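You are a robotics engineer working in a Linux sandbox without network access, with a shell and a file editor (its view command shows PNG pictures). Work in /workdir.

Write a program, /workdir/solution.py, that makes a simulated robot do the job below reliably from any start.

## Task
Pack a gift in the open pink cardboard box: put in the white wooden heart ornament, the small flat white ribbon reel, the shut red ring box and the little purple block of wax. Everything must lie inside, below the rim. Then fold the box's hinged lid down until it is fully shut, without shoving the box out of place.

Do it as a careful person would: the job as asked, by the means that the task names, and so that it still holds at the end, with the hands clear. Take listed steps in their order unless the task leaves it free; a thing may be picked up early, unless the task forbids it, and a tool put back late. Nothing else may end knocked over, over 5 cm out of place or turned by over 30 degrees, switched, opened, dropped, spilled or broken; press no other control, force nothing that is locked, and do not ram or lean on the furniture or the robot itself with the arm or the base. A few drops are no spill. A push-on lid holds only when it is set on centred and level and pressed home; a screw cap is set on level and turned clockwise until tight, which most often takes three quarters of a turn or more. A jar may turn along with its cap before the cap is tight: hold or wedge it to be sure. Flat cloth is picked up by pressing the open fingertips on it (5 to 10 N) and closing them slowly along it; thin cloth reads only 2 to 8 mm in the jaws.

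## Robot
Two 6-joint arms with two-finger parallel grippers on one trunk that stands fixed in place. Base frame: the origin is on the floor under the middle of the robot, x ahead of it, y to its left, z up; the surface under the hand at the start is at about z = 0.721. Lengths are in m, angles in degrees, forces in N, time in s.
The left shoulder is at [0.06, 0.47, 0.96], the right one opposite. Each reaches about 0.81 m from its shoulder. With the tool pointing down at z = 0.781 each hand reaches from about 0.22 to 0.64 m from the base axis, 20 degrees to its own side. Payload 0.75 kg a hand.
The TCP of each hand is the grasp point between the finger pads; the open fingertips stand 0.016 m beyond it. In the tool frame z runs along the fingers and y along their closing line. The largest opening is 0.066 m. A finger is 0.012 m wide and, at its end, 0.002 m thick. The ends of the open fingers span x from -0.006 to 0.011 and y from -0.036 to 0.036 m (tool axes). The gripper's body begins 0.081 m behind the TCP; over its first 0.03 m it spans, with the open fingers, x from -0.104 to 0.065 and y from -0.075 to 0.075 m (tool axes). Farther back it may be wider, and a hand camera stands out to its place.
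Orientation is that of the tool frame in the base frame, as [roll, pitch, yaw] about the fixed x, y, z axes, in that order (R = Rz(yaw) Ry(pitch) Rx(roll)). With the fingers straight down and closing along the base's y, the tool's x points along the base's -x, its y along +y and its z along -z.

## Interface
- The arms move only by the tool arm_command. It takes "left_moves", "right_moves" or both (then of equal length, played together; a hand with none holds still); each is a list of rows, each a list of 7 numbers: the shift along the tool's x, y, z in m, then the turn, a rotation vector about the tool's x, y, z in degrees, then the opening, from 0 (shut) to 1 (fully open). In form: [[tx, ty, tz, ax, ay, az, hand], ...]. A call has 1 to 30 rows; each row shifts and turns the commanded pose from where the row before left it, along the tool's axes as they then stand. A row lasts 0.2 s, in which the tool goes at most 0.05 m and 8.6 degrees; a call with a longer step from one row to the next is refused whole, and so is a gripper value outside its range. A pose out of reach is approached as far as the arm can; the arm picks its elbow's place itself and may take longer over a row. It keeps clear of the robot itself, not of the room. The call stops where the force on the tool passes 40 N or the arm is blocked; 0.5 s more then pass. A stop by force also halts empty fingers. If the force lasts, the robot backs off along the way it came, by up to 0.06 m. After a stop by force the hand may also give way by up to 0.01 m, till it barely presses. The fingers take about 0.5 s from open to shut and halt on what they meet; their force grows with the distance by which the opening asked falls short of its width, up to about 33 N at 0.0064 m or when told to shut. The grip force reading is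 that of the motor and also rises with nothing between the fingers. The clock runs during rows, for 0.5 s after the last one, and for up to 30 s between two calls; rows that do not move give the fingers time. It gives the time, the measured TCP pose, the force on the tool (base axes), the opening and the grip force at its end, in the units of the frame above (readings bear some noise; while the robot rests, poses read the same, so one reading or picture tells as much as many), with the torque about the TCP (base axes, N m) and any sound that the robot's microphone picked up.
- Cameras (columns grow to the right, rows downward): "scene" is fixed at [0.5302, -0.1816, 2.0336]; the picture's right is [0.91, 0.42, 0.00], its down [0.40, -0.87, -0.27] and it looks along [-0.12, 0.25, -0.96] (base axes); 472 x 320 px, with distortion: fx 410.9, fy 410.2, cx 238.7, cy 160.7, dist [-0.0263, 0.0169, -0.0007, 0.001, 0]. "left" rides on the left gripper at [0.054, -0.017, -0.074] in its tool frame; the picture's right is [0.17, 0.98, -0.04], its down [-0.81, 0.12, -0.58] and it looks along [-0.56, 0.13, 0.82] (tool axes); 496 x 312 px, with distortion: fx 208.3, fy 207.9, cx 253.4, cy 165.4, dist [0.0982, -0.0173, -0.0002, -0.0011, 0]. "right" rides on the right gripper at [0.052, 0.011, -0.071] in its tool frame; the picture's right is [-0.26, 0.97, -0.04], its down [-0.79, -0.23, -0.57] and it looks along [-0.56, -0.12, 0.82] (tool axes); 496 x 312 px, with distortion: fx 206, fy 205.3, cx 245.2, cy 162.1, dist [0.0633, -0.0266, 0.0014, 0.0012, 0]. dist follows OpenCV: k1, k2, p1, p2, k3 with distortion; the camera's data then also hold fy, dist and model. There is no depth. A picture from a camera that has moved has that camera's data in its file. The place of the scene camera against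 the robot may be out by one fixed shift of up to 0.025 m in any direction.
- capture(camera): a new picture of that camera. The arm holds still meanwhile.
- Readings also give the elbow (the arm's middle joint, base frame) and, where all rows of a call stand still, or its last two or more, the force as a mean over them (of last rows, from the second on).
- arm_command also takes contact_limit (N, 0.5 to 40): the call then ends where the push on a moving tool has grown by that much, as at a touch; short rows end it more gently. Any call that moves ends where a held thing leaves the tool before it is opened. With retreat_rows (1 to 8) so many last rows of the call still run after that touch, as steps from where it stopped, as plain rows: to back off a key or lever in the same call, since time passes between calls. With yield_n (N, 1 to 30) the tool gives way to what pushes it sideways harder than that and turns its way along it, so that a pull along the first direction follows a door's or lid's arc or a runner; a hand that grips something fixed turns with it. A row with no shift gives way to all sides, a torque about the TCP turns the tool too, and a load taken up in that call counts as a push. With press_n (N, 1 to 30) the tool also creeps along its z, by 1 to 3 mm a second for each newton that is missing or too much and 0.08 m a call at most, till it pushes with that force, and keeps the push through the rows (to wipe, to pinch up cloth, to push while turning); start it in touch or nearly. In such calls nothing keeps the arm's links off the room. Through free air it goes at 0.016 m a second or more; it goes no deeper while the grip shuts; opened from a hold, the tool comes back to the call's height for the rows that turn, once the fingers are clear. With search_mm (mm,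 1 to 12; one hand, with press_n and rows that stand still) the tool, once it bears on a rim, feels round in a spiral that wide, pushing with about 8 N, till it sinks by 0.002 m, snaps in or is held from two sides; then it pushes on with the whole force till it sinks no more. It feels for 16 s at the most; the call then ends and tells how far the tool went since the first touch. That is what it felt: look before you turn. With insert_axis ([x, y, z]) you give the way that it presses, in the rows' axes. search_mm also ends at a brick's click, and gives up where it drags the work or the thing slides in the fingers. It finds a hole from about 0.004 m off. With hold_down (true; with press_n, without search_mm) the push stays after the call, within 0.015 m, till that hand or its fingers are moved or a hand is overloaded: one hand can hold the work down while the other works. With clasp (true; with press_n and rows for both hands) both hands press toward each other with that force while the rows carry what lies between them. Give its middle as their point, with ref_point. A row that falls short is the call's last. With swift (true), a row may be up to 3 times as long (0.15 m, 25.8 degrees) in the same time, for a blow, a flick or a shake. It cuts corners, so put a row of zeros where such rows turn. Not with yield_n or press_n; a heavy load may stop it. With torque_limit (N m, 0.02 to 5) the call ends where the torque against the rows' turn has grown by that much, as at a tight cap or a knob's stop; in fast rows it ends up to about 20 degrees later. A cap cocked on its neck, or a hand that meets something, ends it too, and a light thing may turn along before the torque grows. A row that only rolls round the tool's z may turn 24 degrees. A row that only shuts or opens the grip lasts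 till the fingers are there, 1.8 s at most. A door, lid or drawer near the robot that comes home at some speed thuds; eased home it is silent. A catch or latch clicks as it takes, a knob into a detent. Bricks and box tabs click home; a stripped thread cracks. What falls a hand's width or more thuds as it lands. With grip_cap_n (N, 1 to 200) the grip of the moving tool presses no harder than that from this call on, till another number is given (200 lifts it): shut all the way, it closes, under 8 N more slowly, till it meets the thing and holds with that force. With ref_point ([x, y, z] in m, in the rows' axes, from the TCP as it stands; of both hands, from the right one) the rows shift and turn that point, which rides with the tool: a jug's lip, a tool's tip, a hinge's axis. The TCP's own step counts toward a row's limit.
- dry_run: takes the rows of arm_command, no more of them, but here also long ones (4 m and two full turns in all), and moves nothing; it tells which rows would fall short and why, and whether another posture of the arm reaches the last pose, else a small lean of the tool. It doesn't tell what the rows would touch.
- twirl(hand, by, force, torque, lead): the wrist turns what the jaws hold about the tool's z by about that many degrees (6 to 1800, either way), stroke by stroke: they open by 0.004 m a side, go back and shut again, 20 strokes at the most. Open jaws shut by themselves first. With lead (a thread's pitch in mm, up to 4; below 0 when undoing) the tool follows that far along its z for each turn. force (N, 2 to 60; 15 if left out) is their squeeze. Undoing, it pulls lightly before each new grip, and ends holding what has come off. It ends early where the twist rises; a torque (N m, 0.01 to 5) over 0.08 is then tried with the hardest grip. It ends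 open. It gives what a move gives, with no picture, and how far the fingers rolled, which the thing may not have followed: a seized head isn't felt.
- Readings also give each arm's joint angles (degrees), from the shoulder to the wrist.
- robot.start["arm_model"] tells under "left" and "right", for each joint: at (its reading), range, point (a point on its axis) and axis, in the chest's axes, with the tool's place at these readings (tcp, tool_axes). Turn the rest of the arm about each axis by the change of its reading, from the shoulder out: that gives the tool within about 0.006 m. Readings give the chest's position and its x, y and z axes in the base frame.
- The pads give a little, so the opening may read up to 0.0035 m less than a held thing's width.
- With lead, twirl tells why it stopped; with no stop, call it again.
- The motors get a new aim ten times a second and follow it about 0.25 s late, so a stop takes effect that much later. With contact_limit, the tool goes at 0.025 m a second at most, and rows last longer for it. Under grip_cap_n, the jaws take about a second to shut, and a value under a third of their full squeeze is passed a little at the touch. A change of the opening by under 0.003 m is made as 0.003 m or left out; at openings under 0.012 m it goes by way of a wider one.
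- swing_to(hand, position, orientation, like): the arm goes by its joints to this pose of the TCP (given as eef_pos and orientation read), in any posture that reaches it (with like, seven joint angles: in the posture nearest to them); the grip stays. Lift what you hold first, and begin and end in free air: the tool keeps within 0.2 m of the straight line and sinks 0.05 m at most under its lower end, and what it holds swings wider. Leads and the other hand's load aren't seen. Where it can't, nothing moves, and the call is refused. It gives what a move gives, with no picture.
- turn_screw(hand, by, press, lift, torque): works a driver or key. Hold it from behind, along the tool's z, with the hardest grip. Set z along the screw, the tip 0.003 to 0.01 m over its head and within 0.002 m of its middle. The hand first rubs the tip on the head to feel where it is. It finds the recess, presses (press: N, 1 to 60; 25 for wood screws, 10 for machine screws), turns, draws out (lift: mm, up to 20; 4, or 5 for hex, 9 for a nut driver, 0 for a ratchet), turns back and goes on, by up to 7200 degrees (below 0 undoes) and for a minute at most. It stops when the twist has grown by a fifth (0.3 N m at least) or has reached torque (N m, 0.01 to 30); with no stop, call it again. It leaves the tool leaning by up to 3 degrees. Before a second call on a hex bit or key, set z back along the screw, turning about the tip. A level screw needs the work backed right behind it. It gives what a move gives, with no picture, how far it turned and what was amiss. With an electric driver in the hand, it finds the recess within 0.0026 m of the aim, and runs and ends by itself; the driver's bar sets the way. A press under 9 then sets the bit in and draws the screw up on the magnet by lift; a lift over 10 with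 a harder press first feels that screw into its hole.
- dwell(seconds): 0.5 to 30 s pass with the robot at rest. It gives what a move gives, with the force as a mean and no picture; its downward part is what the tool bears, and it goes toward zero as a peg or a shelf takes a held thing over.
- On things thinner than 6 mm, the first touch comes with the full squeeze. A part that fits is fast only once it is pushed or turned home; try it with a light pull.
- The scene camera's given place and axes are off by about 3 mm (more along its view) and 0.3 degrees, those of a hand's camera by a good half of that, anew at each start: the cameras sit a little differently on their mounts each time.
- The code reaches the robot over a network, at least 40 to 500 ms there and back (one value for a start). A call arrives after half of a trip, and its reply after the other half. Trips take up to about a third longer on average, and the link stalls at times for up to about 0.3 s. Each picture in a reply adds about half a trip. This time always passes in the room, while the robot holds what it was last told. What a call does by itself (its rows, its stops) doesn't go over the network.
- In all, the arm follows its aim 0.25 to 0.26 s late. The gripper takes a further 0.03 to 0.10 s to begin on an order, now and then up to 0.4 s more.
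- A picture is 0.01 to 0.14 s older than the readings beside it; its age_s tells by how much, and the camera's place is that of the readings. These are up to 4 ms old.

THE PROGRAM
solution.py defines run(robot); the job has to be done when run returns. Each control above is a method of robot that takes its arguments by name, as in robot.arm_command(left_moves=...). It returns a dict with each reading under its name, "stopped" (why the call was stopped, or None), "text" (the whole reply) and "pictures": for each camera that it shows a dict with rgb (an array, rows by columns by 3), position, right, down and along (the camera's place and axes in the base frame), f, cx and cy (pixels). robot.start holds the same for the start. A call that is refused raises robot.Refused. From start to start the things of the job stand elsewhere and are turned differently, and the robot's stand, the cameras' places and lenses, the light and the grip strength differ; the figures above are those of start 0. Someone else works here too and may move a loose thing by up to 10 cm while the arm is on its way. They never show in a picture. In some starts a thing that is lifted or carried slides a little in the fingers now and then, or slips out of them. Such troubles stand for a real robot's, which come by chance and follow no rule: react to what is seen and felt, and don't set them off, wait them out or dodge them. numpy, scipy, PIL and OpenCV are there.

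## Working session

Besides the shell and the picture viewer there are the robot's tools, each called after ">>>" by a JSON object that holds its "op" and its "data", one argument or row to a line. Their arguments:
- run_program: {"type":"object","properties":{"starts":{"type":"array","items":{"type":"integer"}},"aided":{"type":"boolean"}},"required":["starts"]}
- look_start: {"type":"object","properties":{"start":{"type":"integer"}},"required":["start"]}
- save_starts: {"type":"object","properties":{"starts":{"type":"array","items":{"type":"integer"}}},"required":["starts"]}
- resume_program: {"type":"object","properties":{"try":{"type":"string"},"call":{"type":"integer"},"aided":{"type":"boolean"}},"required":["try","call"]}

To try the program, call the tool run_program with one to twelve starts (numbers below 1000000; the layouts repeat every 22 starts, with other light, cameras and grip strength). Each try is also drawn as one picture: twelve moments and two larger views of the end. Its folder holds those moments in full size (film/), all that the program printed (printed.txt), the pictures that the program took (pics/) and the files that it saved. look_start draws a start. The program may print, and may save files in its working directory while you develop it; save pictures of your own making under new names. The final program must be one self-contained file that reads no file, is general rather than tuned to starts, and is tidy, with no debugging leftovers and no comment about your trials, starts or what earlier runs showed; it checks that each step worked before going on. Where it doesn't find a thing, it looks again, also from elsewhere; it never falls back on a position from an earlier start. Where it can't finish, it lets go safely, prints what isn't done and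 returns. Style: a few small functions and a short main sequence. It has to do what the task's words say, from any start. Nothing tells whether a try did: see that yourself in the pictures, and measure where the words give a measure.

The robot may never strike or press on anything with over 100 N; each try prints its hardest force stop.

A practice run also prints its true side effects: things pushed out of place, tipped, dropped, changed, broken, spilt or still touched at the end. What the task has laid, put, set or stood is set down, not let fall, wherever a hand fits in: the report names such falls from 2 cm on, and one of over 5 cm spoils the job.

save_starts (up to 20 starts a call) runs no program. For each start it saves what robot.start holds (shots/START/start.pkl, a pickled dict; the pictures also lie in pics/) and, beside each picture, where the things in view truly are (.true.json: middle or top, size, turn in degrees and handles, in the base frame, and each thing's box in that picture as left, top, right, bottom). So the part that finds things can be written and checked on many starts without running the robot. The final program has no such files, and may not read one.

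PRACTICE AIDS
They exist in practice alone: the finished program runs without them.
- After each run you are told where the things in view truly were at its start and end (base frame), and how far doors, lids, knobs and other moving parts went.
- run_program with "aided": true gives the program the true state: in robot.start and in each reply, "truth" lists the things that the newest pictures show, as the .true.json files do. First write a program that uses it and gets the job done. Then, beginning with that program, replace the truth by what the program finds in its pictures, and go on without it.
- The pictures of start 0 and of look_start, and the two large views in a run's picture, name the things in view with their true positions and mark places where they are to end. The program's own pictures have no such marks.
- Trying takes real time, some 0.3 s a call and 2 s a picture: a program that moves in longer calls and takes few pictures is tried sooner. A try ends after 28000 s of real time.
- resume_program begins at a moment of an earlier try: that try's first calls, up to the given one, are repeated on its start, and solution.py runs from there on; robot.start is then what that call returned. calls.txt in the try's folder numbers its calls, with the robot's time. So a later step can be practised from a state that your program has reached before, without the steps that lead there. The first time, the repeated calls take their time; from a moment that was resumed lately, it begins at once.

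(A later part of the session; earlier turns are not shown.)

```bash
cd /workdir && cat src/b_world.py
```

```text
# ---------------------------------------------------------------- the things and what is known of them

GIFTS = ("heart", "reel", "ring box", "wax")
SIZE = {"heart": np.array([0.094, 0.022, 0.083]), "reel": np.array([0.056, 0.056, 0.014]),
        "ring box": np.array([0.048, 0.048, 0.035]), "wax": np.array([0.024, 0.024, 0.014])}
LENGTH, WIDTH, HEIGHT, CARD, FLAP = 0.29, 0.18, 0.095, 0.003, 0.03
HINGE = np.array([-LENGTH / 2, 0, HEIGHT + 0.001])
Edges = namedtuple("Edges", "middle along one other clear")
Lie = namedtuple("Lie", "name frame height period grip holds")


def cuboid(low, high):
    return grid(*zip(low, high))


def rounded(size, corner, bevel):
    """Corners of a block that stands on z = 0, with rounded upright edges and bevelled rims."""
    a = (np.arange(16) + 0.5) * np.pi / 8
    ray = np.c_[np.cos(a), np.sin(a)]
    layers = (bevel, 0), (0.3 * bevel, 0.3 * bevel), (0, bevel)
    return np.vstack([np.c_[np.sign(ray) * (size[:2] / 2 - corner) + ray * (corner - inset), np.full(16, z)]
                      for inset, rise in layers for z in (rise, size[2] - rise)])


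def heart_solids():
    half = [(0, 66), (6, 75), (13, 81), (23, 83), (34, 80), (43, 71), (47, 58), (42, 42), (33, 28), (14, 8), (0, 8)]
    lobes = [np.array([(sign * x, y, z) for x, z in half for y in (-9.5, 9.5)]) / 1000 for sign in (-1, 1)]
    return lobes + [cuboid((-0.025, -0.011, 0), (0.025, 0.011, 0.008))]


def fingertips():
    """The last 36 mm of the fully open fingers, in the tool frame."""
    tip, root = grid((-0.001, 0.0094), (0.033, 0.0336), (0.016,)), grid((-0.0073, 0.017), (0.033, 0.0476), (-0.02,))
    return [np.vstack([tip, root]) * (1, sign, 1) for sign in (-1, 1)]


def clear_ways(point, hulls):
    """For each direction in a cube of 11 x 11 x 11, whether a ray from the point misses the convex hulls."""
    ways, clear = grid(*[range(-5, 6)] * 3), np.ones(11 ** 3, bool)
    for faces in hulls:
        rate = ways @ faces[:, :3].T + 1e-9
        t = -(faces @ np.r_[point, 1] + 0.001) / rate
        clear &= np.where(rate < 0, t, 0).max(1) >= np.where(rate > 0, t, np.inf).min(1)
    return clear.reshape(11, 11, 11)


def edges_of(solids, step):
    """Short pieces of the edges of convex solids, each with the normals of its two faces and from where it shows."""
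    rows, hulls = [], [ConvexHull(corners) for corners in solids]
    for hull in hulls:
        others = [h.equations for h in hulls if h is not hull]
        for (i, k), j in np.ndenumerate(hull.neighbors):
            one, other = hull.equations[[i, j], :3]
            if i < j and one @ other < 0.9999:
                a, b = hull.points[np.delete(hull.simplices[i], k)]
                n = int(np.ceil(norm(b - a) / step))
                along = (b - a) / n * np.sign(np.cross(one, other) @ (b - a))
                rows += [(p, along, one, other, clear_ways(p, others)) for p in a + np.outer((np.arange(n) + 0.5) / n, b - a)
                         if all(max(faces @ np.r_[p, 1]) > 1e-4 for faces in others)]
    return Edges(*map(np.array, zip(*rows)))


# Each body as cuboids (lowest and highest corner) for clearance, and as convex solids for its outline.
# The ring box's top is a solid of its own, for it stands out better than its sides.
BLOCKS = {"box": [((-LENGTH / 2, y, 0), (LENGTH / 2, y + CARD, HEIGHT)) for y in (-WIDTH / 2, WIDTH / 2 - CARD)] +
                 [((x, -WIDTH / 2, 0), (x + CARD, WIDTH / 2, HEIGHT)) for x in (-LENGTH / 2, LENGTH / 2 - CARD)],
          "lid": [((0, -WIDTH / 2, 0), (LENGTH + CARD, WIDTH / 2, CARD)),
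                  ((LENGTH, -WIDTH / 2, -FLAP), (LENGTH + CARD, WIDTH / 2, 0))],
          "heart": [((-0.046, -0.01, 0), (0.046, 0.01, 0.083))],
          "reel": [((-0.028, -0.015, 0), (0.028, 0.015, 0.014)), ((-0.015, -0.028, 0), (0.015, 0.028, 0.014))],
          "ring box": [((-0.024, -0.024, 0), (0.024, 0.024, 0.035))], "wax": [((-0.012, -0.012, 0), (0.012, 0.012, 0.014))]}
SOLIDS = {"box": [cuboid((-LENGTH / 2, -WIDTH / 2, 0), (LENGTH / 2, WIDTH / 2, HEIGHT))],
          "lid": [cuboid(*block) for block in BLOCKS["lid"]], "heart": heart_solids(),
          "ring box": [rounded(SIZE["ring box"], 0.006, 0.004), rounded(np.array([0.046, 0.046, 0.0005]), 0.005, 0) + 0.0352 * UP],
          "reel": [rounded(SIZE["reel"], 0.028, 0)], "wax": [rounded(SIZE["wax"], 0.004, 0.003)], "fingers": fingertips()}
EDGES = {name: edges_of(solids, {"box": 0.012, "lid": 0.012, "fingers": 0.004}.get(name, 0.008)) for name, solids in SOLIDS.items()}


def lying(name, R, period, grip=0.0, *holds):
    """A way for a body to lie, turned by R. It looks the same after a turn by the period, and is gripped across this width.
    A hold gives the body's x and z between the fingers, their heading and from how many sides they come. Turns are in degrees."""
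    corners = np.vstack(SOLIDS[name]) @ R.T
    low, high = corners.min(0), corners.max(0)
    T = frame(R, -np.r_[(low + high)[:2] / 2, low[2]])
    holds = [frame(turn(2, (heading + 360 * side / sides) * DEG), T[:3] @ (x, 0, z, 1))
             for x, z, heading, sides in holds for side in range(sides)]
    return Lie(name, T, high[2] - low[2], period * DEG, grip, holds)


# The usual way comes first. A flat heart is held by its foot or by a lobe. One that has rolled onto a lobe has no holds of its
# own, for it is stood up again.
LEVEL, TIPPED = np.eye(3), turn(0, 90 * DEG)
LIES = {name: [lying(name, *way) for way in ways] for name, ways in {
    "box": [(LEVEL, 360)],
    "heart": [(LEVEL, 180, 0.019, (0, 0.049, 0, 2)),
              (turn(2, 90 * DEG) @ TIPPED, 360, 0.05, (0, 0.004, 0, 2), (0.0265, 0.0595, 47, 2), (-0.0265, 0.0595, -47, 2)),
              (TIPPED @ TIPPED, 180, 0.022, (0, 0.006, 0, 2)), (turn(1, 66 * DEG), 360)],
    "reel": [(LEVEL, 0, 0.056, (0, 0.007, 0, 24)), (TIPPED, 180, 0.014, (0, 0.007, 0, 2))],
    "ring box": [(LEVEL, 90, 0.048, (0, 0.013, 0, 4)), (TIPPED, 180, 0.035, (0, 0.0175, 0, 2))],
    "wax": [(LEVEL, 90, 0.024, (0, 0.007, 0, 4)), (TIPPED, 180, 0.014, (0, 0.007, 0, 2))]}.items()}

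# The unknowns, each with how far it may be off at first. A camera has a turn and a shift, an arm the offsets of
# its joints (their mean, and as they are now), and a body x, y, yaw and the log of its scale.
DOUBT = {"table": [0.006], "lid": [4 * DEG], "scene camera": [0.005] * 3 + [0.012] * 3,
         **{side + " camera": [0.003] * 3 + [0.0012] * 3 for side in SHOULDER},
         **{side + " mean": np.array([1.2, 0.6, 0.6, 2.5, 1.6, 2.5]) * DEG for side in SHOULDER},
         **{side: np.array([0.12, 0.1, 0.15, 0.3, 0.3, 0.35]) * DEG for side in SHOULDER},
         **{name: [0.015, 0.015, 8 * DEG, 0.015] for name in ("box",) + GIFTS}}
ROUGHLY, NEARLY = [0.03, 0.03, 6 * DEG], [0.005, 0.005, 4 * DEG]
SLOT = {name: np.arange(end - len(doubt), end)
        for (name, doubt), end in zip(DOUBT.items(), np.cumsum([len(d) for d in DOUBT.values()]))}


CELL, CORNER, CELLS, LEVELS, TALLEST = 0.01, np.array([0.1, -0.75]), (95, 150), 41, 26


def cell(points):
    """Indices into the map of the table."""
    index = np.clip(np.rint((points[..., :2] - CORNER) / CELL).astype(int), 0, np.array(CELLS) - 1)
    return index[..., 0], index[..., 1]


class World:
    """The estimate of the things' places and of the cameras' and joints' errors, with its covariance."""

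    def __init__(self):
        self.cov = np.diag(np.concatenate(list(DOUBT.values())) ** 2)
        self.x = np.zeros(len(self.cov))
        self.x[SLOT["table"]], self.x[SLOT["lid"]] = 0.721, 101 * DEG
        # Packed gifts that are misplaced are to be set down anew. For those that are stuck no way into the box was found.
        self.known, self.packed, self.misplaced, self.stuck = [], [], frozenset(), frozenset()
        self.lie = {name: lies[0] for name, lies in LIES.items()}
        # The distance to the nearest clutter, the share of the top that is not bare, and the table's corner: none mapped yet.
        self.room = np.broadcast_to(np.maximum(np.arange(LEVELS) - TALLEST, 0) * CELL, CELLS + (LEVELS,))
        self.litter, self.corner = np.ones(CELLS), frame(p=(-9, -9, 0))
        self.postures = {side: np.inf for side in SHOULDER}

    @property
    def table(self):
        return self.x[SLOT["table"][0]]

    @property
    def lid(self):
        return self.x[SLOT["lid"][0]]

    def with_lid(self, angle):
        """A copy in which the lid stands at this angle."""
        other = copy(self)
        other.x, other.cov = self.x.copy(), self.cov.copy()
        other.x[SLOT["lid"]] = angle
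        return other

    def pose(self, name, x=None):
        """A body's frame, scaled to its size; x may hold many trial estimates."""
        x = self.x if x is None else x
        if name == "lid":
            return self.pose("box", x) @ frame(turn(1, -x[..., SLOT["lid"][0]]), HINGE)
        px, py, yaw, scale = np.moveaxis(x[..., SLOT[name]], -1, 0)
        z = x[..., SLOT["table"][0]] + CARD * (name in self.packed)
        return frame(turn(2, yaw) * np.exp(scale)[..., None, None], np.stack([px, py, z], -1)) @ self.lie[name].frame

    def spot(self, name):
        """A body's x, y and yaw."""
        return self.x[SLOT[name][:3]]

    def handling(self, name):
        """The way of lying for which a gift is gripped, and in which it is set down."""
        return self.lie[name] if self.lie[name].holds else LIES[name][0]

    def loosen(self, part, doubt):
        """Allow for a change of this size in the first few unknowns of a part."""
        slot = SLOT[part][:len(doubt)]
        self.cov[slot, slot] += np.square(doubt)

    def drift(self, side, q):
        """Allow for the change of an arm's offsets about their mean, now that it has come to this posture."""
        kept, now = np.exp(-0.02 - abs(q - self.postures[side]).max() / (90 * DEG)), SLOT[side]
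        F = np.eye(len(self.x))
        F[now, now], F[now, SLOT[side + " mean"]] = kept, 1 - kept
        self.x, self.cov, self.postures = F @ self.x, F @ self.cov @ F.T, {**self.postures, side: q}
        self.loosen(side, DOUBT[side] * np.sqrt(1 - kept ** 2))

    def reset(self, part, values, doubt):
        """Begin the estimate of the first few unknowns of a part anew."""
        slot = SLOT[part][:len(doubt)]
        self.x[slot], self.cov[slot, :], self.cov[:, slot] = values, 0, 0
        self.loosen(part, doubt)

    def put(self, lie, spot, doubt):
        """Take a body to lie in this way at this x, y, yaw now. What is packed goes along with the box."""
        name, before = lie.name, self.spot(lie.name)
        self.reset(name, spot, doubt)
        self.forget(name)
        self.known, self.lie = self.known + [name], {**self.lie, name: lie}
        if name == "box":
            self.known += ["lid"] * ("lid" not in self.known)
            for gift in self.packed:
                self.put(self.lie[gift], spot + turn(2, spot[2] - before[2]) @ (self.spot(gift) - before), NEARLY)
        elif self.in_box(spot[None])[0]:
            self.packed.append(name)

    def forget(self, name):
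        self.known, self.packed = ([n for n in names if n != name] for names in (self.known, self.packed))

    def inland(self, points):
        """How far inside the table's edges these places lie."""
        return ((points[..., :2] - self.corner[:2, 3]) @ self.corner[:2, :2]).min(-1)

    def in_box(self, points):
        return (np.abs(apply(np.linalg.inv(self.pose("box")), points)[:, :2]) < (LENGTH / 2, WIDTH / 2)).all(1)

    def blocks(self, without=(), x=None):
        """Every known body as cuboids: a frame, and the lowest and highest corner in it."""
        return [(self.pose(name, x), *np.array(block)) for name in self.known if name not in without for block in BLOCKS[name]]
```

```bash
cd /workdir && cat src/c_see.py
```

```text
# ---------------------------------------------------------------- seeing

# Per body: the mix of red, green and blue in which it stands out, and a contrast that counts as half an edge.
CONTRAST = {"box": ((1, -1, 0), 0.06), "lid": ((1, -1, 0), 0.06), "ring box": ((1, -0.8, -0.8), 0.08),
            "wax": ((-0.3, -0.9, 1), 0.07), "heart": ((0, 0.7, 0.3), 0.04), "reel": ((0, 0.7, 0.3), 0.04),
            "fingers": ((0, -1, 0), 0.1)}
WHITE = ("heart", "reel")
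MATCH = {"box": 0.4, "lid": 0.3, "fingers": 0.3, "heart": 0.3, "reel": 0.35, "ring box": 0.4, "wax": 0.4}
CHANCE = 0.12
# The velvet's sheen blurs the ring box's outline by about this many pixels.
FUZZ = {"ring box": 2.5}
# Per body: the search's steps in x, y and yaw, and a few points inside it.
STEP = {name: np.array([step, step, yaw * DEG]) for name, step, yaw in
        (("box", 0.015, 5), ("heart", 0.008, 12), ("reel", 0.006, 15), ("ring box", 0.006, 15), ("wax", 0.005, 22.5))}
CORE = {"box": grid((-0.12, -0.04, 0.04, 0.12), (-0.07, 0.07), (0.015, 0.08)),
        "heart": np.r_[grid((-0.03, 0.03), (0,), (0.05, 0.07)), grid((0,), (0,), (0.02, 0.05))],
        **{name: grid((-0.25, 0.25), (-0.25, 0.25), (0.7,)) * SIZE[name] for name in GIFTS[1:]}}
FINGER = np.array([(x, y, z) for z, xs, ys in ((0.018, (-0.007, 0.009), (-0.002, 0.004)),
                                               (-0.03, (-0.021, 0.025), (-0.001, 0.025)),
                                               (-0.058, (-0.025, 0.033), (-0.001, 0.031))) for x in xs for y in ys])
Find = namedtuple("Find", "score lie spot")


def camera_pose(picture):
    axes = Rotation.from_matrix(np.array([picture[k] for k in ("right", "down", "along")]).T)
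    return frame(axes.as_matrix(), picture["position"])


def white_point(rgb):
    """The colour of the bright, near-neutral surfaces in a picture."""
    pixels = cv2.blur(rgb.astype(np.float32), (3, 3))[::2, ::2].reshape(-1, 3) + 5
    pixels = pixels[pixels.mean(1) >= np.percentile(pixels.mean(1), 60)]
    tint, middle = np.log(pixels[:, ::2] / pixels[:, 1:2]), np.zeros(2)
    for radius in (0.25, 0.15, 0.08, 0.05, 0.05):
        near = norm(tint - middle) <= max(radius, norm(tint - middle).min())
        middle = np.median(tint[near], 0)
    return np.median(pixels[near], 0)


def colours(rgb, blown):
    """Where a white-balanced picture has the colour of each body, and of the bare table in any light and in full light."""
    r, g, b = np.moveaxis(np.log(np.maximum(cv2.GaussianBlur(rgb, (0, 0), 0.7), 0.03)), -1, 0)
    red, blue = r - g, b - g
    pink = (red > np.clip(0.105 - 0.4 * g, 0.035, 0.17)) & (red < 0.9) & (blue > -0.03) & (blue < 0.7 * red + 0.02)
    pink |= blown[..., 0] & (red > 0.04)
    white = (red > -0.12) & (red < 0.3) & (blue > -0.1) & (blue < 0.15) & (g > -0.95) | blown.all(2)
    return {"box": pink, "lid": pink, "ring box": (red > 0.7) & (blue < 0.5 * red), "heart": white, "reel": white,
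            "wax": (blue > 0.28) & (blue > 0.8 * red) & (red > 0.1), "deep pink": pink & (red > 0.35),
            "table": (red > -0.1) & (red < 0.2) & (blue > -0.08) & (blue < 0.12) & (g > -0.85),
            "lit table": (np.abs(red - 0.015) < 0.06) & (np.abs(blue) < 0.045) & (g > -0.33)}


class View:
    """An undistorted, white-balanced picture and how its camera is mounted."""

    def __init__(self, picture, white, camera, mount=None, opening=0.0):
        self.camera, self.mount, self.wide = camera, mount, mount is not None and bool(opening > FULL - 0.0005)
        self.given = self.fitted = camera_pose(picture)
        self.K = np.array([[picture["f"], 0, picture["cx"]], [0, picture["fy"], picture["cy"]], [0, 0, 1]])
        rgb = picture["rgb"].astype(np.float32) / white
        maps = cv2.initUndistortRectifyMap(self.K, np.array(picture["dist"]), None, self.K, rgb.shape[1::-1], cv2.CV_32FC1)
        self.rgb = cv2.remap(rgb, *maps, cv2.INTER_CUBIC, borderMode=cv2.BORDER_REPLICATE)
        self.open = cv2.remap(np.ones(rgb.shape[:2], np.uint8), *maps, cv2.INTER_NEAREST)
        self.open = ndimage.binary_erosion(self.open, iterations=3).astype(np.uint8)
        self.slopes, self.colours = {}, colours(self.rgb, self.rgb * white > 245)
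        if mount is not None:
            self.q = inverse(camera, self.given @ np.linalg.inv(mount))
            for sign in (-1, 1):
                self.blank(apply(np.linalg.inv(mount), (FINGER + (0, opening / 2, 0)) * (1, sign, 1)), self.open)

    def blank(self, corners, mask, border=5):
        """Clear from a mask what a convex solid covers; its corners are in the camera's axes."""
        if corners[:, 2].max() > 0.004:
            hull = cv2.convexHull(self.pixels(np.maximum(corners, (-9, -9, 0.004))).astype(np.int32))
            cv2.polylines(cv2.fillConvexPoly(mask, hull, 0), [hull], True, 0, border)

    def error(self, x):
        e = x[..., SLOT[self.camera + " camera"]]
        return frame(turn(0, e[..., 0]) @ turn(1, e[..., 1]) @ turn(2, e[..., 2]), e[..., 3:])

    def pose(self, x):
        """The camera's true pose under the estimate x."""
        if self.mount is None:
            return self.given @ self.error(x)
        return forward(self.camera, self.q + x[..., SLOT[self.camera]]) @ self.mount @ self.error(x)

    def facing(self, world, name, x):
        """A body's frame in the camera's axes."""
        if name == "fingers":
            return np.linalg.inv(self.mount @ self.error(x))
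        return np.linalg.inv(self.pose(x)) @ world.pose(name, x)

    def pixels(self, points):
        depth = points[..., 2:]
        return np.where(depth > 0.003, points @ self.K[:2].T / np.maximum(depth, 0.003), -1)

    def at(self, image, pixels):
        column = np.clip(pixels[..., 0] + 0.5, 0, image.shape[1] - 1).astype(int)
        return image[np.clip(pixels[..., 1] + 0.5, 0, image.shape[0] - 1).astype(int), column]

    def slope(self, name, blur):
        """The picture's gradient in a body's colour mix, in units of its contrast. Folds within the pink do not count."""
        mix, contrast = CONTRAST[name]
        if (mix, blur) not in self.slopes:
            slope = np.dstack(np.gradient(self.rgb @ np.float32(mix))[::-1]) * np.float32(np.hypot(blur, 1) * 2.5 / contrast)
            if name in ("box", "lid"):
                slope[ndimage.binary_erosion(self.colours["deep pink"], iterations=3)] = 0
            self.slopes[mix, blur] = cv2.GaussianBlur(slope, (0, 0), blur)
        return self.slopes[mix, blur]

    def crests(self, name, blur):
        """The gradient scaled to less than 1, and the less the farther off the crest of an edge."""
        if (CONTRAST[name], blur) not in self.slopes:
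            slope, side = self.slope(name, blur), 2 * int(2 * blur) + 3
            slope = slope - cv2.GaussianBlur(slope, (0, 0), 1 + 2 * blur)
            top = cv2.dilate(norm(slope), np.ones((side, side))) + 1e-6
            self.slopes[CONTRAST[name], blur] = slope * (norm(slope) / top / (1 + top))[..., None]
        return self.slopes[CONTRAST[name], blur]

    def shade(self, world, without):
        """Work out how deep each pixel sees before a finger or a known body is in the way."""
        camera, (rows, columns) = self.fitted, self.open.shape
        rays = apply(camera, grid(range(0, columns, 2), range(0, rows, 2), [1]) @ np.linalg.inv(self.K).T)
        depth = np.minimum(first_hit(camera[:3, 3], rays, world.blocks(without)), 9).reshape(-1, (rows + 1) // 2).T
        self.depth = cv2.erode(cv2.resize(depth, (columns, rows), interpolation=cv2.INTER_NEAREST), np.ones((7, 7))) * self.open

    def shows(self, points):
        """The pixels of points in the camera's axes, and whether nothing is in the way of them."""
        pixels = self.pixels(points)
        return pixels, self.at(self.depth, pixels) > np.maximum(0.96 * points[..., 2], 0)


def support(name, slope, inward):
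    """How much of a gradient bears out an edge that has the body on this side."""
    across = (slope * inward).sum(-1)
    aslant = np.abs(slope[..., 0] * inward[..., 1] - slope[..., 1] * inward[..., 0])
    return np.maximum((np.abs(across) if name in WHITE else across) - aslant, 0)


def outline(view, name, T, stride=1):
    """The edge pieces that show for each trial frame T: which trial, which piece, place, inward normal, length."""
    edges = Edges(*(column[::stride] for column in EDGES[name]))
    eye = np.linalg.inv(T)[:, :3, 3]
    one, other = (eye @ n.T > (n * edges.middle).sum(1) for n in (edges.one, edges.other))
    crease = ((edges.one * edges.other).sum(1) < 0.5) & (name in WHITE)
    trial, piece = np.nonzero((one != other) | (one & other & crease))
    if len(SOLIDS[name]) > 1:
        way = eye[trial] - edges.middle[piece]
        clear = edges.clear[(piece, *np.rint(5 + 5 * way / abs(way).max(1, keepdims=True)).astype(int).T)]
        trial, piece = trial[clear], piece[clear]
    R = T[trial, :3, :3]
    points = np.einsum("nij,nj->ni", R, edges.middle[piece]) + T[trial, :3, 3]
    across = np.cross(points, np.einsum("nij,nj->ni", R, edges.along[piece]))[:, :2]
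    length = norm(across) + 1e-12
    inward = across * (np.where(one[trial, piece], -1, 1) / length)[:, None]
    return trial, piece, points, inward, stride * length * view.K[0, 0] / np.maximum(points[:, 2], 0.02) ** 2


def first_hit(eye, points, blocks):
    """How far the line of sight to each point gets before it meets one of the cuboids, in units of its length."""
    hit = np.full(len(points), np.inf)
    for T, low, high in blocks:
        ends = apply(np.linalg.inv(T), np.vstack([eye, points]))
        t = (np.array([low, high])[:, None] - ends[0]) / (ends[1:] - ends[0] + 1e-12)
        enters = np.maximum(t.min(0).max(1), 0)
        hit = np.where(enters < t.max(0).min(1), np.minimum(hit, enters), hit)
    return hit


def visible(world, view, name, x):
    """The points of a body's outline that the view shows, with inward normals and lengths in pixels."""
    _, piece, before, inward, length = outline(view, name, view.facing(world, name, x[None]))
    local, camera = EDGES[name].middle[piece], view.pose(x)
    if name == "fingers":
        return local[local[:, 2] > -0.019], inward[local[:, 2] > -0.019], length[local[:, 2] > -0.019] / 2
    points, eye = apply(world.pose(name, x), local), camera[:3, 3]
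    if name in GIFTS:
        hidden = first_hit(eye, points, world.blocks(without=[name], x=x)) < 1
    else:
        beside = points - 2 * (inward @ camera[:3, :2].T) * norm(points - eye)[:, None] / view.K[0, 0]
        hidden = first_hit(eye, beside, world.blocks(without=GIFTS, x=x)) < np.inf
    keep = (view.at(view.open, view.pixels(before)) > 0) & ~hidden
    return local[keep], inward[keep], np.minimum(length[keep], 12)


def project(world, view, name, local, trials):
    return view.pixels(apply(view.facing(world, name, trials), local))


def align(world, view, names):
    """The likeliest of many estimates drawn from the present doubt, narrowed in a few rounds."""
    seen = [(name, *visible(world, view, name, world.x)) for name in names]
    root, best = np.linalg.cholesky(world.cov), np.zeros(len(world.x))
    for width, blur in ((1, 4), (0.4, 2), (0.15, 2)):
        draws = best + np.r_[np.zeros((1, len(best))), width * RNG.normal(size=(1500, len(best)))]
        trials, score = world.x + draws @ root.T, 0
        for name, local, inward, length in seen:
            pixels = project(world, view, name, local[::2], trials)
            fit = support(name, view.at(view.crests(name, blur), pixels), inward[::2])
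            score = score + fit @ length[::2]
        best = draws[np.argmax(score)]
    return world.x + root @ best


def measure(world, view, name, x, reach):
    """Seek each edge across its line. Gives how it moves with the unknowns, how far off it lies, its support and length."""
    local, inward, length = visible(world, view, name, x)
    if not len(local):
        return np.zeros((0, len(x))), length, length, length
    pixels = project(world, view, name, local, x + 1e-5 * np.eye(len(x) + 1, len(x), -1))
    jacobian = ((pixels[1:] - pixels[0]) * inward).sum(-1).T / 1e-5
    steps = np.linspace(-reach, reach, 33)
    line = np.float32(pixels[0, :, None] + steps[:, None] * inward[:, None])
    fit = support(name, cv2.remap(view.slope(name, 0.8), line, None, cv2.INTER_CUBIC), inward[:, None])
    peak = np.argmax(fit * np.exp(-0.5 * (steps / reach) ** 2), 1)
    return jacobian, steps[peak], (fit / (1 + fit))[np.arange(len(peak)), peak] * (peak % 32 > 0), length


def refine(world, view, names, x):
    """An iterated Kalman step on the bodies' edges. Gives the estimate, its covariance and each body's match."""
    prior = np.linalg.inv(world.cov)
    for reach in (6, 4, 3, 2, 2, 2):
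        parts = [measure(world, view, name, x, reach) for name in names]
        J, offset, fit, length = (np.concatenate(column) for column in zip(*parts))
        step = np.zeros(len(x))
        for _ in range(3):
            weight = 0.25 * length * fit ** 2 / (1 + (3 * (offset - J @ step) / reach) ** 2)
            cov = np.linalg.inv(prior + (J.T * weight) @ J)
            step = cov @ ((J.T * weight) @ offset + prior @ (world.x - x))
        x = x + step
    match = {name: np.average(fit * (abs(offset) < 1.3), weights=length)
             for name, (_, offset, fit, length) in zip(names, parts) if length.sum() > 20}
    return x, (cov + cov.T) / 2, match


def observe(world, view):
    """Correct the estimate by one view. Gives for each body that lay in view how well it matched, from 0 to 1."""
    if view.mount is not None:
        world.drift(view.camera, view.q)
    names = [name for name in world.known + ["fingers"] * view.wide if visible(world, view, name, world.x)[2].sum() > 20]
    matches = {}
    while names:
        x, cov, match = refine(world, view, names, align(world, view, names))
        matches.update(match)
        poor = [name for name in match if match[name] < MATCH[name]]
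        if not poor:
            world.x, world.cov = x, cov
            break
        names.remove(min(poor, key=match.get))
    view.fitted = view.pose(world.x)
    return matches


def trial_frames(world, lie, spots):
    """A body's frames if it lay in this way at these x, y, yaw."""
    z = world.table + CARD * world.in_box(spots) * (lie.name in GIFTS)
    return frame(turn(2, spots[:, 2]), np.c_[spots[:, :2], z]) @ lie.frame


def colour_count(view, name, T):
    """For each trial frame: how many points inside a body show its colour, and how many show at all."""
    pixels, shown = view.shows(apply(T, CORE[name]))
    return np.array([(shown & view.at(view.colours[name], pixels)).sum(1), shown.sum(1)])


def colour_share(world, view, name):
    """The share of a body's place in a view that has its colour."""
    return view.at(view.colours[name] * view.open, project(world, view, name, EDGES[name].middle, world.x)).mean()


def plausible(world, views, lie, spots):
    """Whether the views show a body's colour at each of these spots, and no other gift is there."""
    T = trial_frames(world, lie, spots)
    right, shown = sum(colour_count(view, lie.name, np.linalg.inv(view.fitted) @ T) for view in views)
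    keep = right > 0.63 * (shown + 0.7)
    for block in world.blocks(["box", "lid", lie.name]) * (lie.name in GIFTS):
        keep[keep] = distance(apply(T[keep], CORE[lie.name]), block).min(1) > 0
    return keep


def balanced(trial, inward, length):
    """Lengths weighted so that the edges of one direction, which any strip would bear out, do not prevail in a trial."""
    doubled = inward[:, 0] ** 2 - inward[:, 1] ** 2, 2 * inward[:, 0] * inward[:, 1]
    return length * (1 - sum(d * (np.bincount(trial, d * length) / (np.bincount(trial, length) + 1))[trial] for d in doubled))


def edge_evidence(view, name, T, blur, against):
    """For each trial frame, by how much the support of a body's outline exceeds what speaks against it."""
    trial, _, points, inward, length = outline(view, name, T, 3 if blur > 1 else 1)
    pixels, shown = view.shows(points)
    length = balanced(trial, inward, np.minimum(length, 24) * shown)
    fit = support(name, view.at(view.crests(name, max(blur, FUZZ.get(name, 0))), pixels), inward) - against[trial]
    return np.bincount(trial, length * fit, len(T)) / np.sqrt(np.bincount(trial, length, len(T)) + 20)


def evidence(world, views, lie, spots, blur=0.8):
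    """For each spot, how strongly the views' edges and colours speak for a body lying there."""
    total, frames = np.zeros(len(spots)), trial_frames(world, lie, spots)
    for view in views:
        T = np.linalg.inv(view.fitted) @ frames
        right, inside = colour_count(view, lie.name, T)
        seen = inside > 0
        against = (CHANCE + 0.4 * (inside - right) / (inside + 1))[seen]
        total[seen] += edge_evidence(view, lie.name, T[seen], blur, against)
        if lie.name == "box":
            total[seen] += edge_evidence(view, "lid", T[seen] @ frame(turn(1, -world.lid), HINGE), blur, against)
    return total


def anywhere(spots):
    return np.min([norm(spots[:, :2] - shoulder[:2]) for shoulder in SHOULDER.values()], 0) < 0.8


def near(spot, radius, swing=np.pi):
    return lambda spots: (norm(spots[:, :2] - spot[:2]) < radius) & (np.cos(spots[:, 2] - spot[2]) >= np.cos(swing))


def search(world, views, lie, allowed):
    """The allowed x, y and yaw on the table at which the views best show a body lying in this way."""
    step = STEP[lie.name]
    for view in views:
        view.shade(world, [lie.name] if lie.name in GIFTS else world.known)
    spots = grid(np.arange(0.18, 0.85, step[0]), np.arange(-0.65, 0.65, step[1]), np.arange(0, max(lie.period - DEG, DEG), step[2]))
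    spots = spots[(world.inland(spots) > 0.01) & allowed(spots)]
    spots = spots[chunked(lambda part: plausible(world, views, lie, part), spots, 20000)]
    for width, blur, apart, kept in ((0, 2, 3, 150), (0.5, 1.2, 2, 20), (0.3, 0.8, 0.5, 10), (0.12, 0.8, 1, 1)):
        if not len(spots):
            return Find(0, lie, None)
        if width:
            nudges = RNG.normal(size=(len(spots), max(900 // len(spots), 16), 3)) * width * step
            spots = np.r_[spots, (spots[:, None] + nudges).reshape(-1, 3)]
        score = chunked(lambda part: evidence(world, views, lie, part, blur), spots, 4000)
        spots = spots[np.argsort(-score)]
        _, peaks = np.unique(np.rint(spots / (apart * step)), axis=0, return_index=True)
        spots = spots[np.sort(peaks)[:kept]]
    return Find(score.max(), lie, spots[0])


def locate(world, views, name, enough, allowed=anywhere):
    """Seek a body in the views, lying in any of its ways, and enter it if there is enough evidence for it."""
    finds = [search(world, views, lie, allowed) for lie in LIES[name]]
    best = max(finds, key=lambda find: find.score)
    DEBUG("locate", name, best.spot, [round(float(find.score), 1) for find in finds])
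    if best.score > enough:
        world.put(best.lie, best.spot, ROUGHLY if len(views) == 1 else NEARLY)
    return best.score > enough


def strayed(world, view, name, radius):
    """A find of a body a little way off, if the view shows it clearly better there than where it was."""
    spot = world.spot(name)
    find = search(world, [view], world.lie[name], near(spot, radius, 50 * DEG))
    stayed = evidence(world, [view], find.lie, spot[None])[0]
    if stayed == 0 or find.score < max(stayed, 0) + 1.2:
        return None
    change = find.spot - spot
    DEBUG("strayed?", name, change * (1e3, 1e3, 1 / DEG), find.score, stayed)
    return find if norm(change[:2]) + abs(change[2]) * LENGTH / 2 * (name == "box") > 0.011 else None


def covered(world, view, *names):
    """The pixels of a view that these bodies take up."""
    mask = np.ones_like(view.open)
    for name in names:
        for corners in SOLIDS[name]:
            view.blank(apply(view.facing(world, name, world.x), corners), mask, 1)
    return mask == 0


def box_moved(world, view):
    """Whether both the edges and the pink in a view show the box in a new place. If so, it is entered there."""
    find, trial = strayed(world, view, "box", 0.14), world.with_lid(world.lid)
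    if not find:
        return False
    trial.put(find.lie, find.spot, NEARLY)
    now = covered(trial, view, "box", "lid")
    changed = (now != covered(world, view, "box", "lid")) & (view.open > 0)
    DEBUG("pink agrees", (view.colours["box"] == now)[changed].mean(), changed.sum())
    moved = (view.colours["box"] == now)[changed].sum() > 0.55 * changed.sum()
    if moved:
        world.put(find.lie, find.spot, NEARLY)
    return moved


def lid_evidence(world, view, angles):
    """For each angle of the lid, in lid areas: the pink beside the box that it would cover, less what is not pink."""
    box = covered(world, view, "box")
    worth = np.where(view.colours["lid"], ~box, -1 - box) * view.open
    scale = (norm(view.facing(world, "lid", world.x)[:3, 3]) / view.K[0, 0]) ** 2 / (LENGTH * WIDTH)
    return scale * np.array([worth[covered(world.with_lid(angle), view, "lid")].sum() for angle in angles])


def votes(world, views, levels, colour):
    """For the cells over the table: in how many views each lies before its bare top, and in how many before something on it."""
    points = grid(*(np.arange(n) * CELL for n in CELLS + (levels,))).reshape(*CELLS, levels, 3) + np.r_[CORNER, world.table]
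    bare, hidden = np.zeros((2,) + points.shape[:3])
    for view in views:
        told, camera = view.open.copy(), view.fitted
        for name in world.known:
            for corners in SOLIDS[name]:
                view.blank(apply(np.linalg.inv(camera) @ world.pose(name), corners), told)
        rays = points - camera[:3, 3]
        behind = camera[:3, 3] + rays * (world.table - camera[2, 3]) / np.minimum(rays[..., 2:], -0.01)
        pixels = view.pixels(apply(np.linalg.inv(camera), points))
        counts = view.at(told, pixels) * (world.inland(behind) > 0) * (behind[..., 0] > STAND[2][0] + 0.04)
        plain = view.at(view.colours[colour], pixels)
        bare, hidden = bare + counts * plain, hidden + counts * ~plain * (norm(behind - points) < 0.4)
    return bare, hidden


def map_table(world, views):
    """Find the table's near corner: that of the quarter plane which holds the most bare top and the least else."""
    world.corner = World().corner
    bare, hidden = votes(world, views, 1, "lit table")
    worth, cells = ((bare - 0.5 * hidden) / (bare + hidden + 1)).ravel(), grid(*map(np.arange, CELLS)) + CORNER / CELL
    best = -np.inf
    for R in turn(2, np.arange(180, 360, 1.5) * DEG):
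        total = np.histogram2d(*(cells @ -R[:2, :2]).T, 300, [(-150, 150)] * 2, weights=worth)[0].cumsum(0).cumsum(1)
        if total.max() > best:
            corner = (149 - np.array(np.unravel_index(np.argmax(total), total.shape))) * CELL
            best, world.corner = total.max(), frame(R, R[:, :2] @ corner)


def map_clutter(world, views):
    """Take whatever hides the table's top in nearly all views for clutter, and for taller than it looks."""
    bare, hidden = votes(world, views, TALLEST, "table")
    solid = ndimage.binary_opening(hidden >= 2 + 2.5 * bare, np.ones((2, 2, 2)))
    stands = solid[..., 2:7].sum(2) > 1
    stands &= world.inland(grid(*map(np.arange, CELLS)) * CELL + CORNER).reshape(CELLS) > CELL
    height = ndimage.binary_opening(stands, np.ones((3, 3))) * np.maximum(solid.sum(2) + 3, TALLEST // 2)
    height = ndimage.grey_closing(height, 11)
    height[-1, 0] = 1
    world.litter = ndimage.uniform_filter(((hidden + 0.5) / (bare + hidden + 1))[..., 0], 9)
    world.room = ndimage.distance_transform_edt(np.arange(LEVELS) >= height[..., None]) * CELL
```

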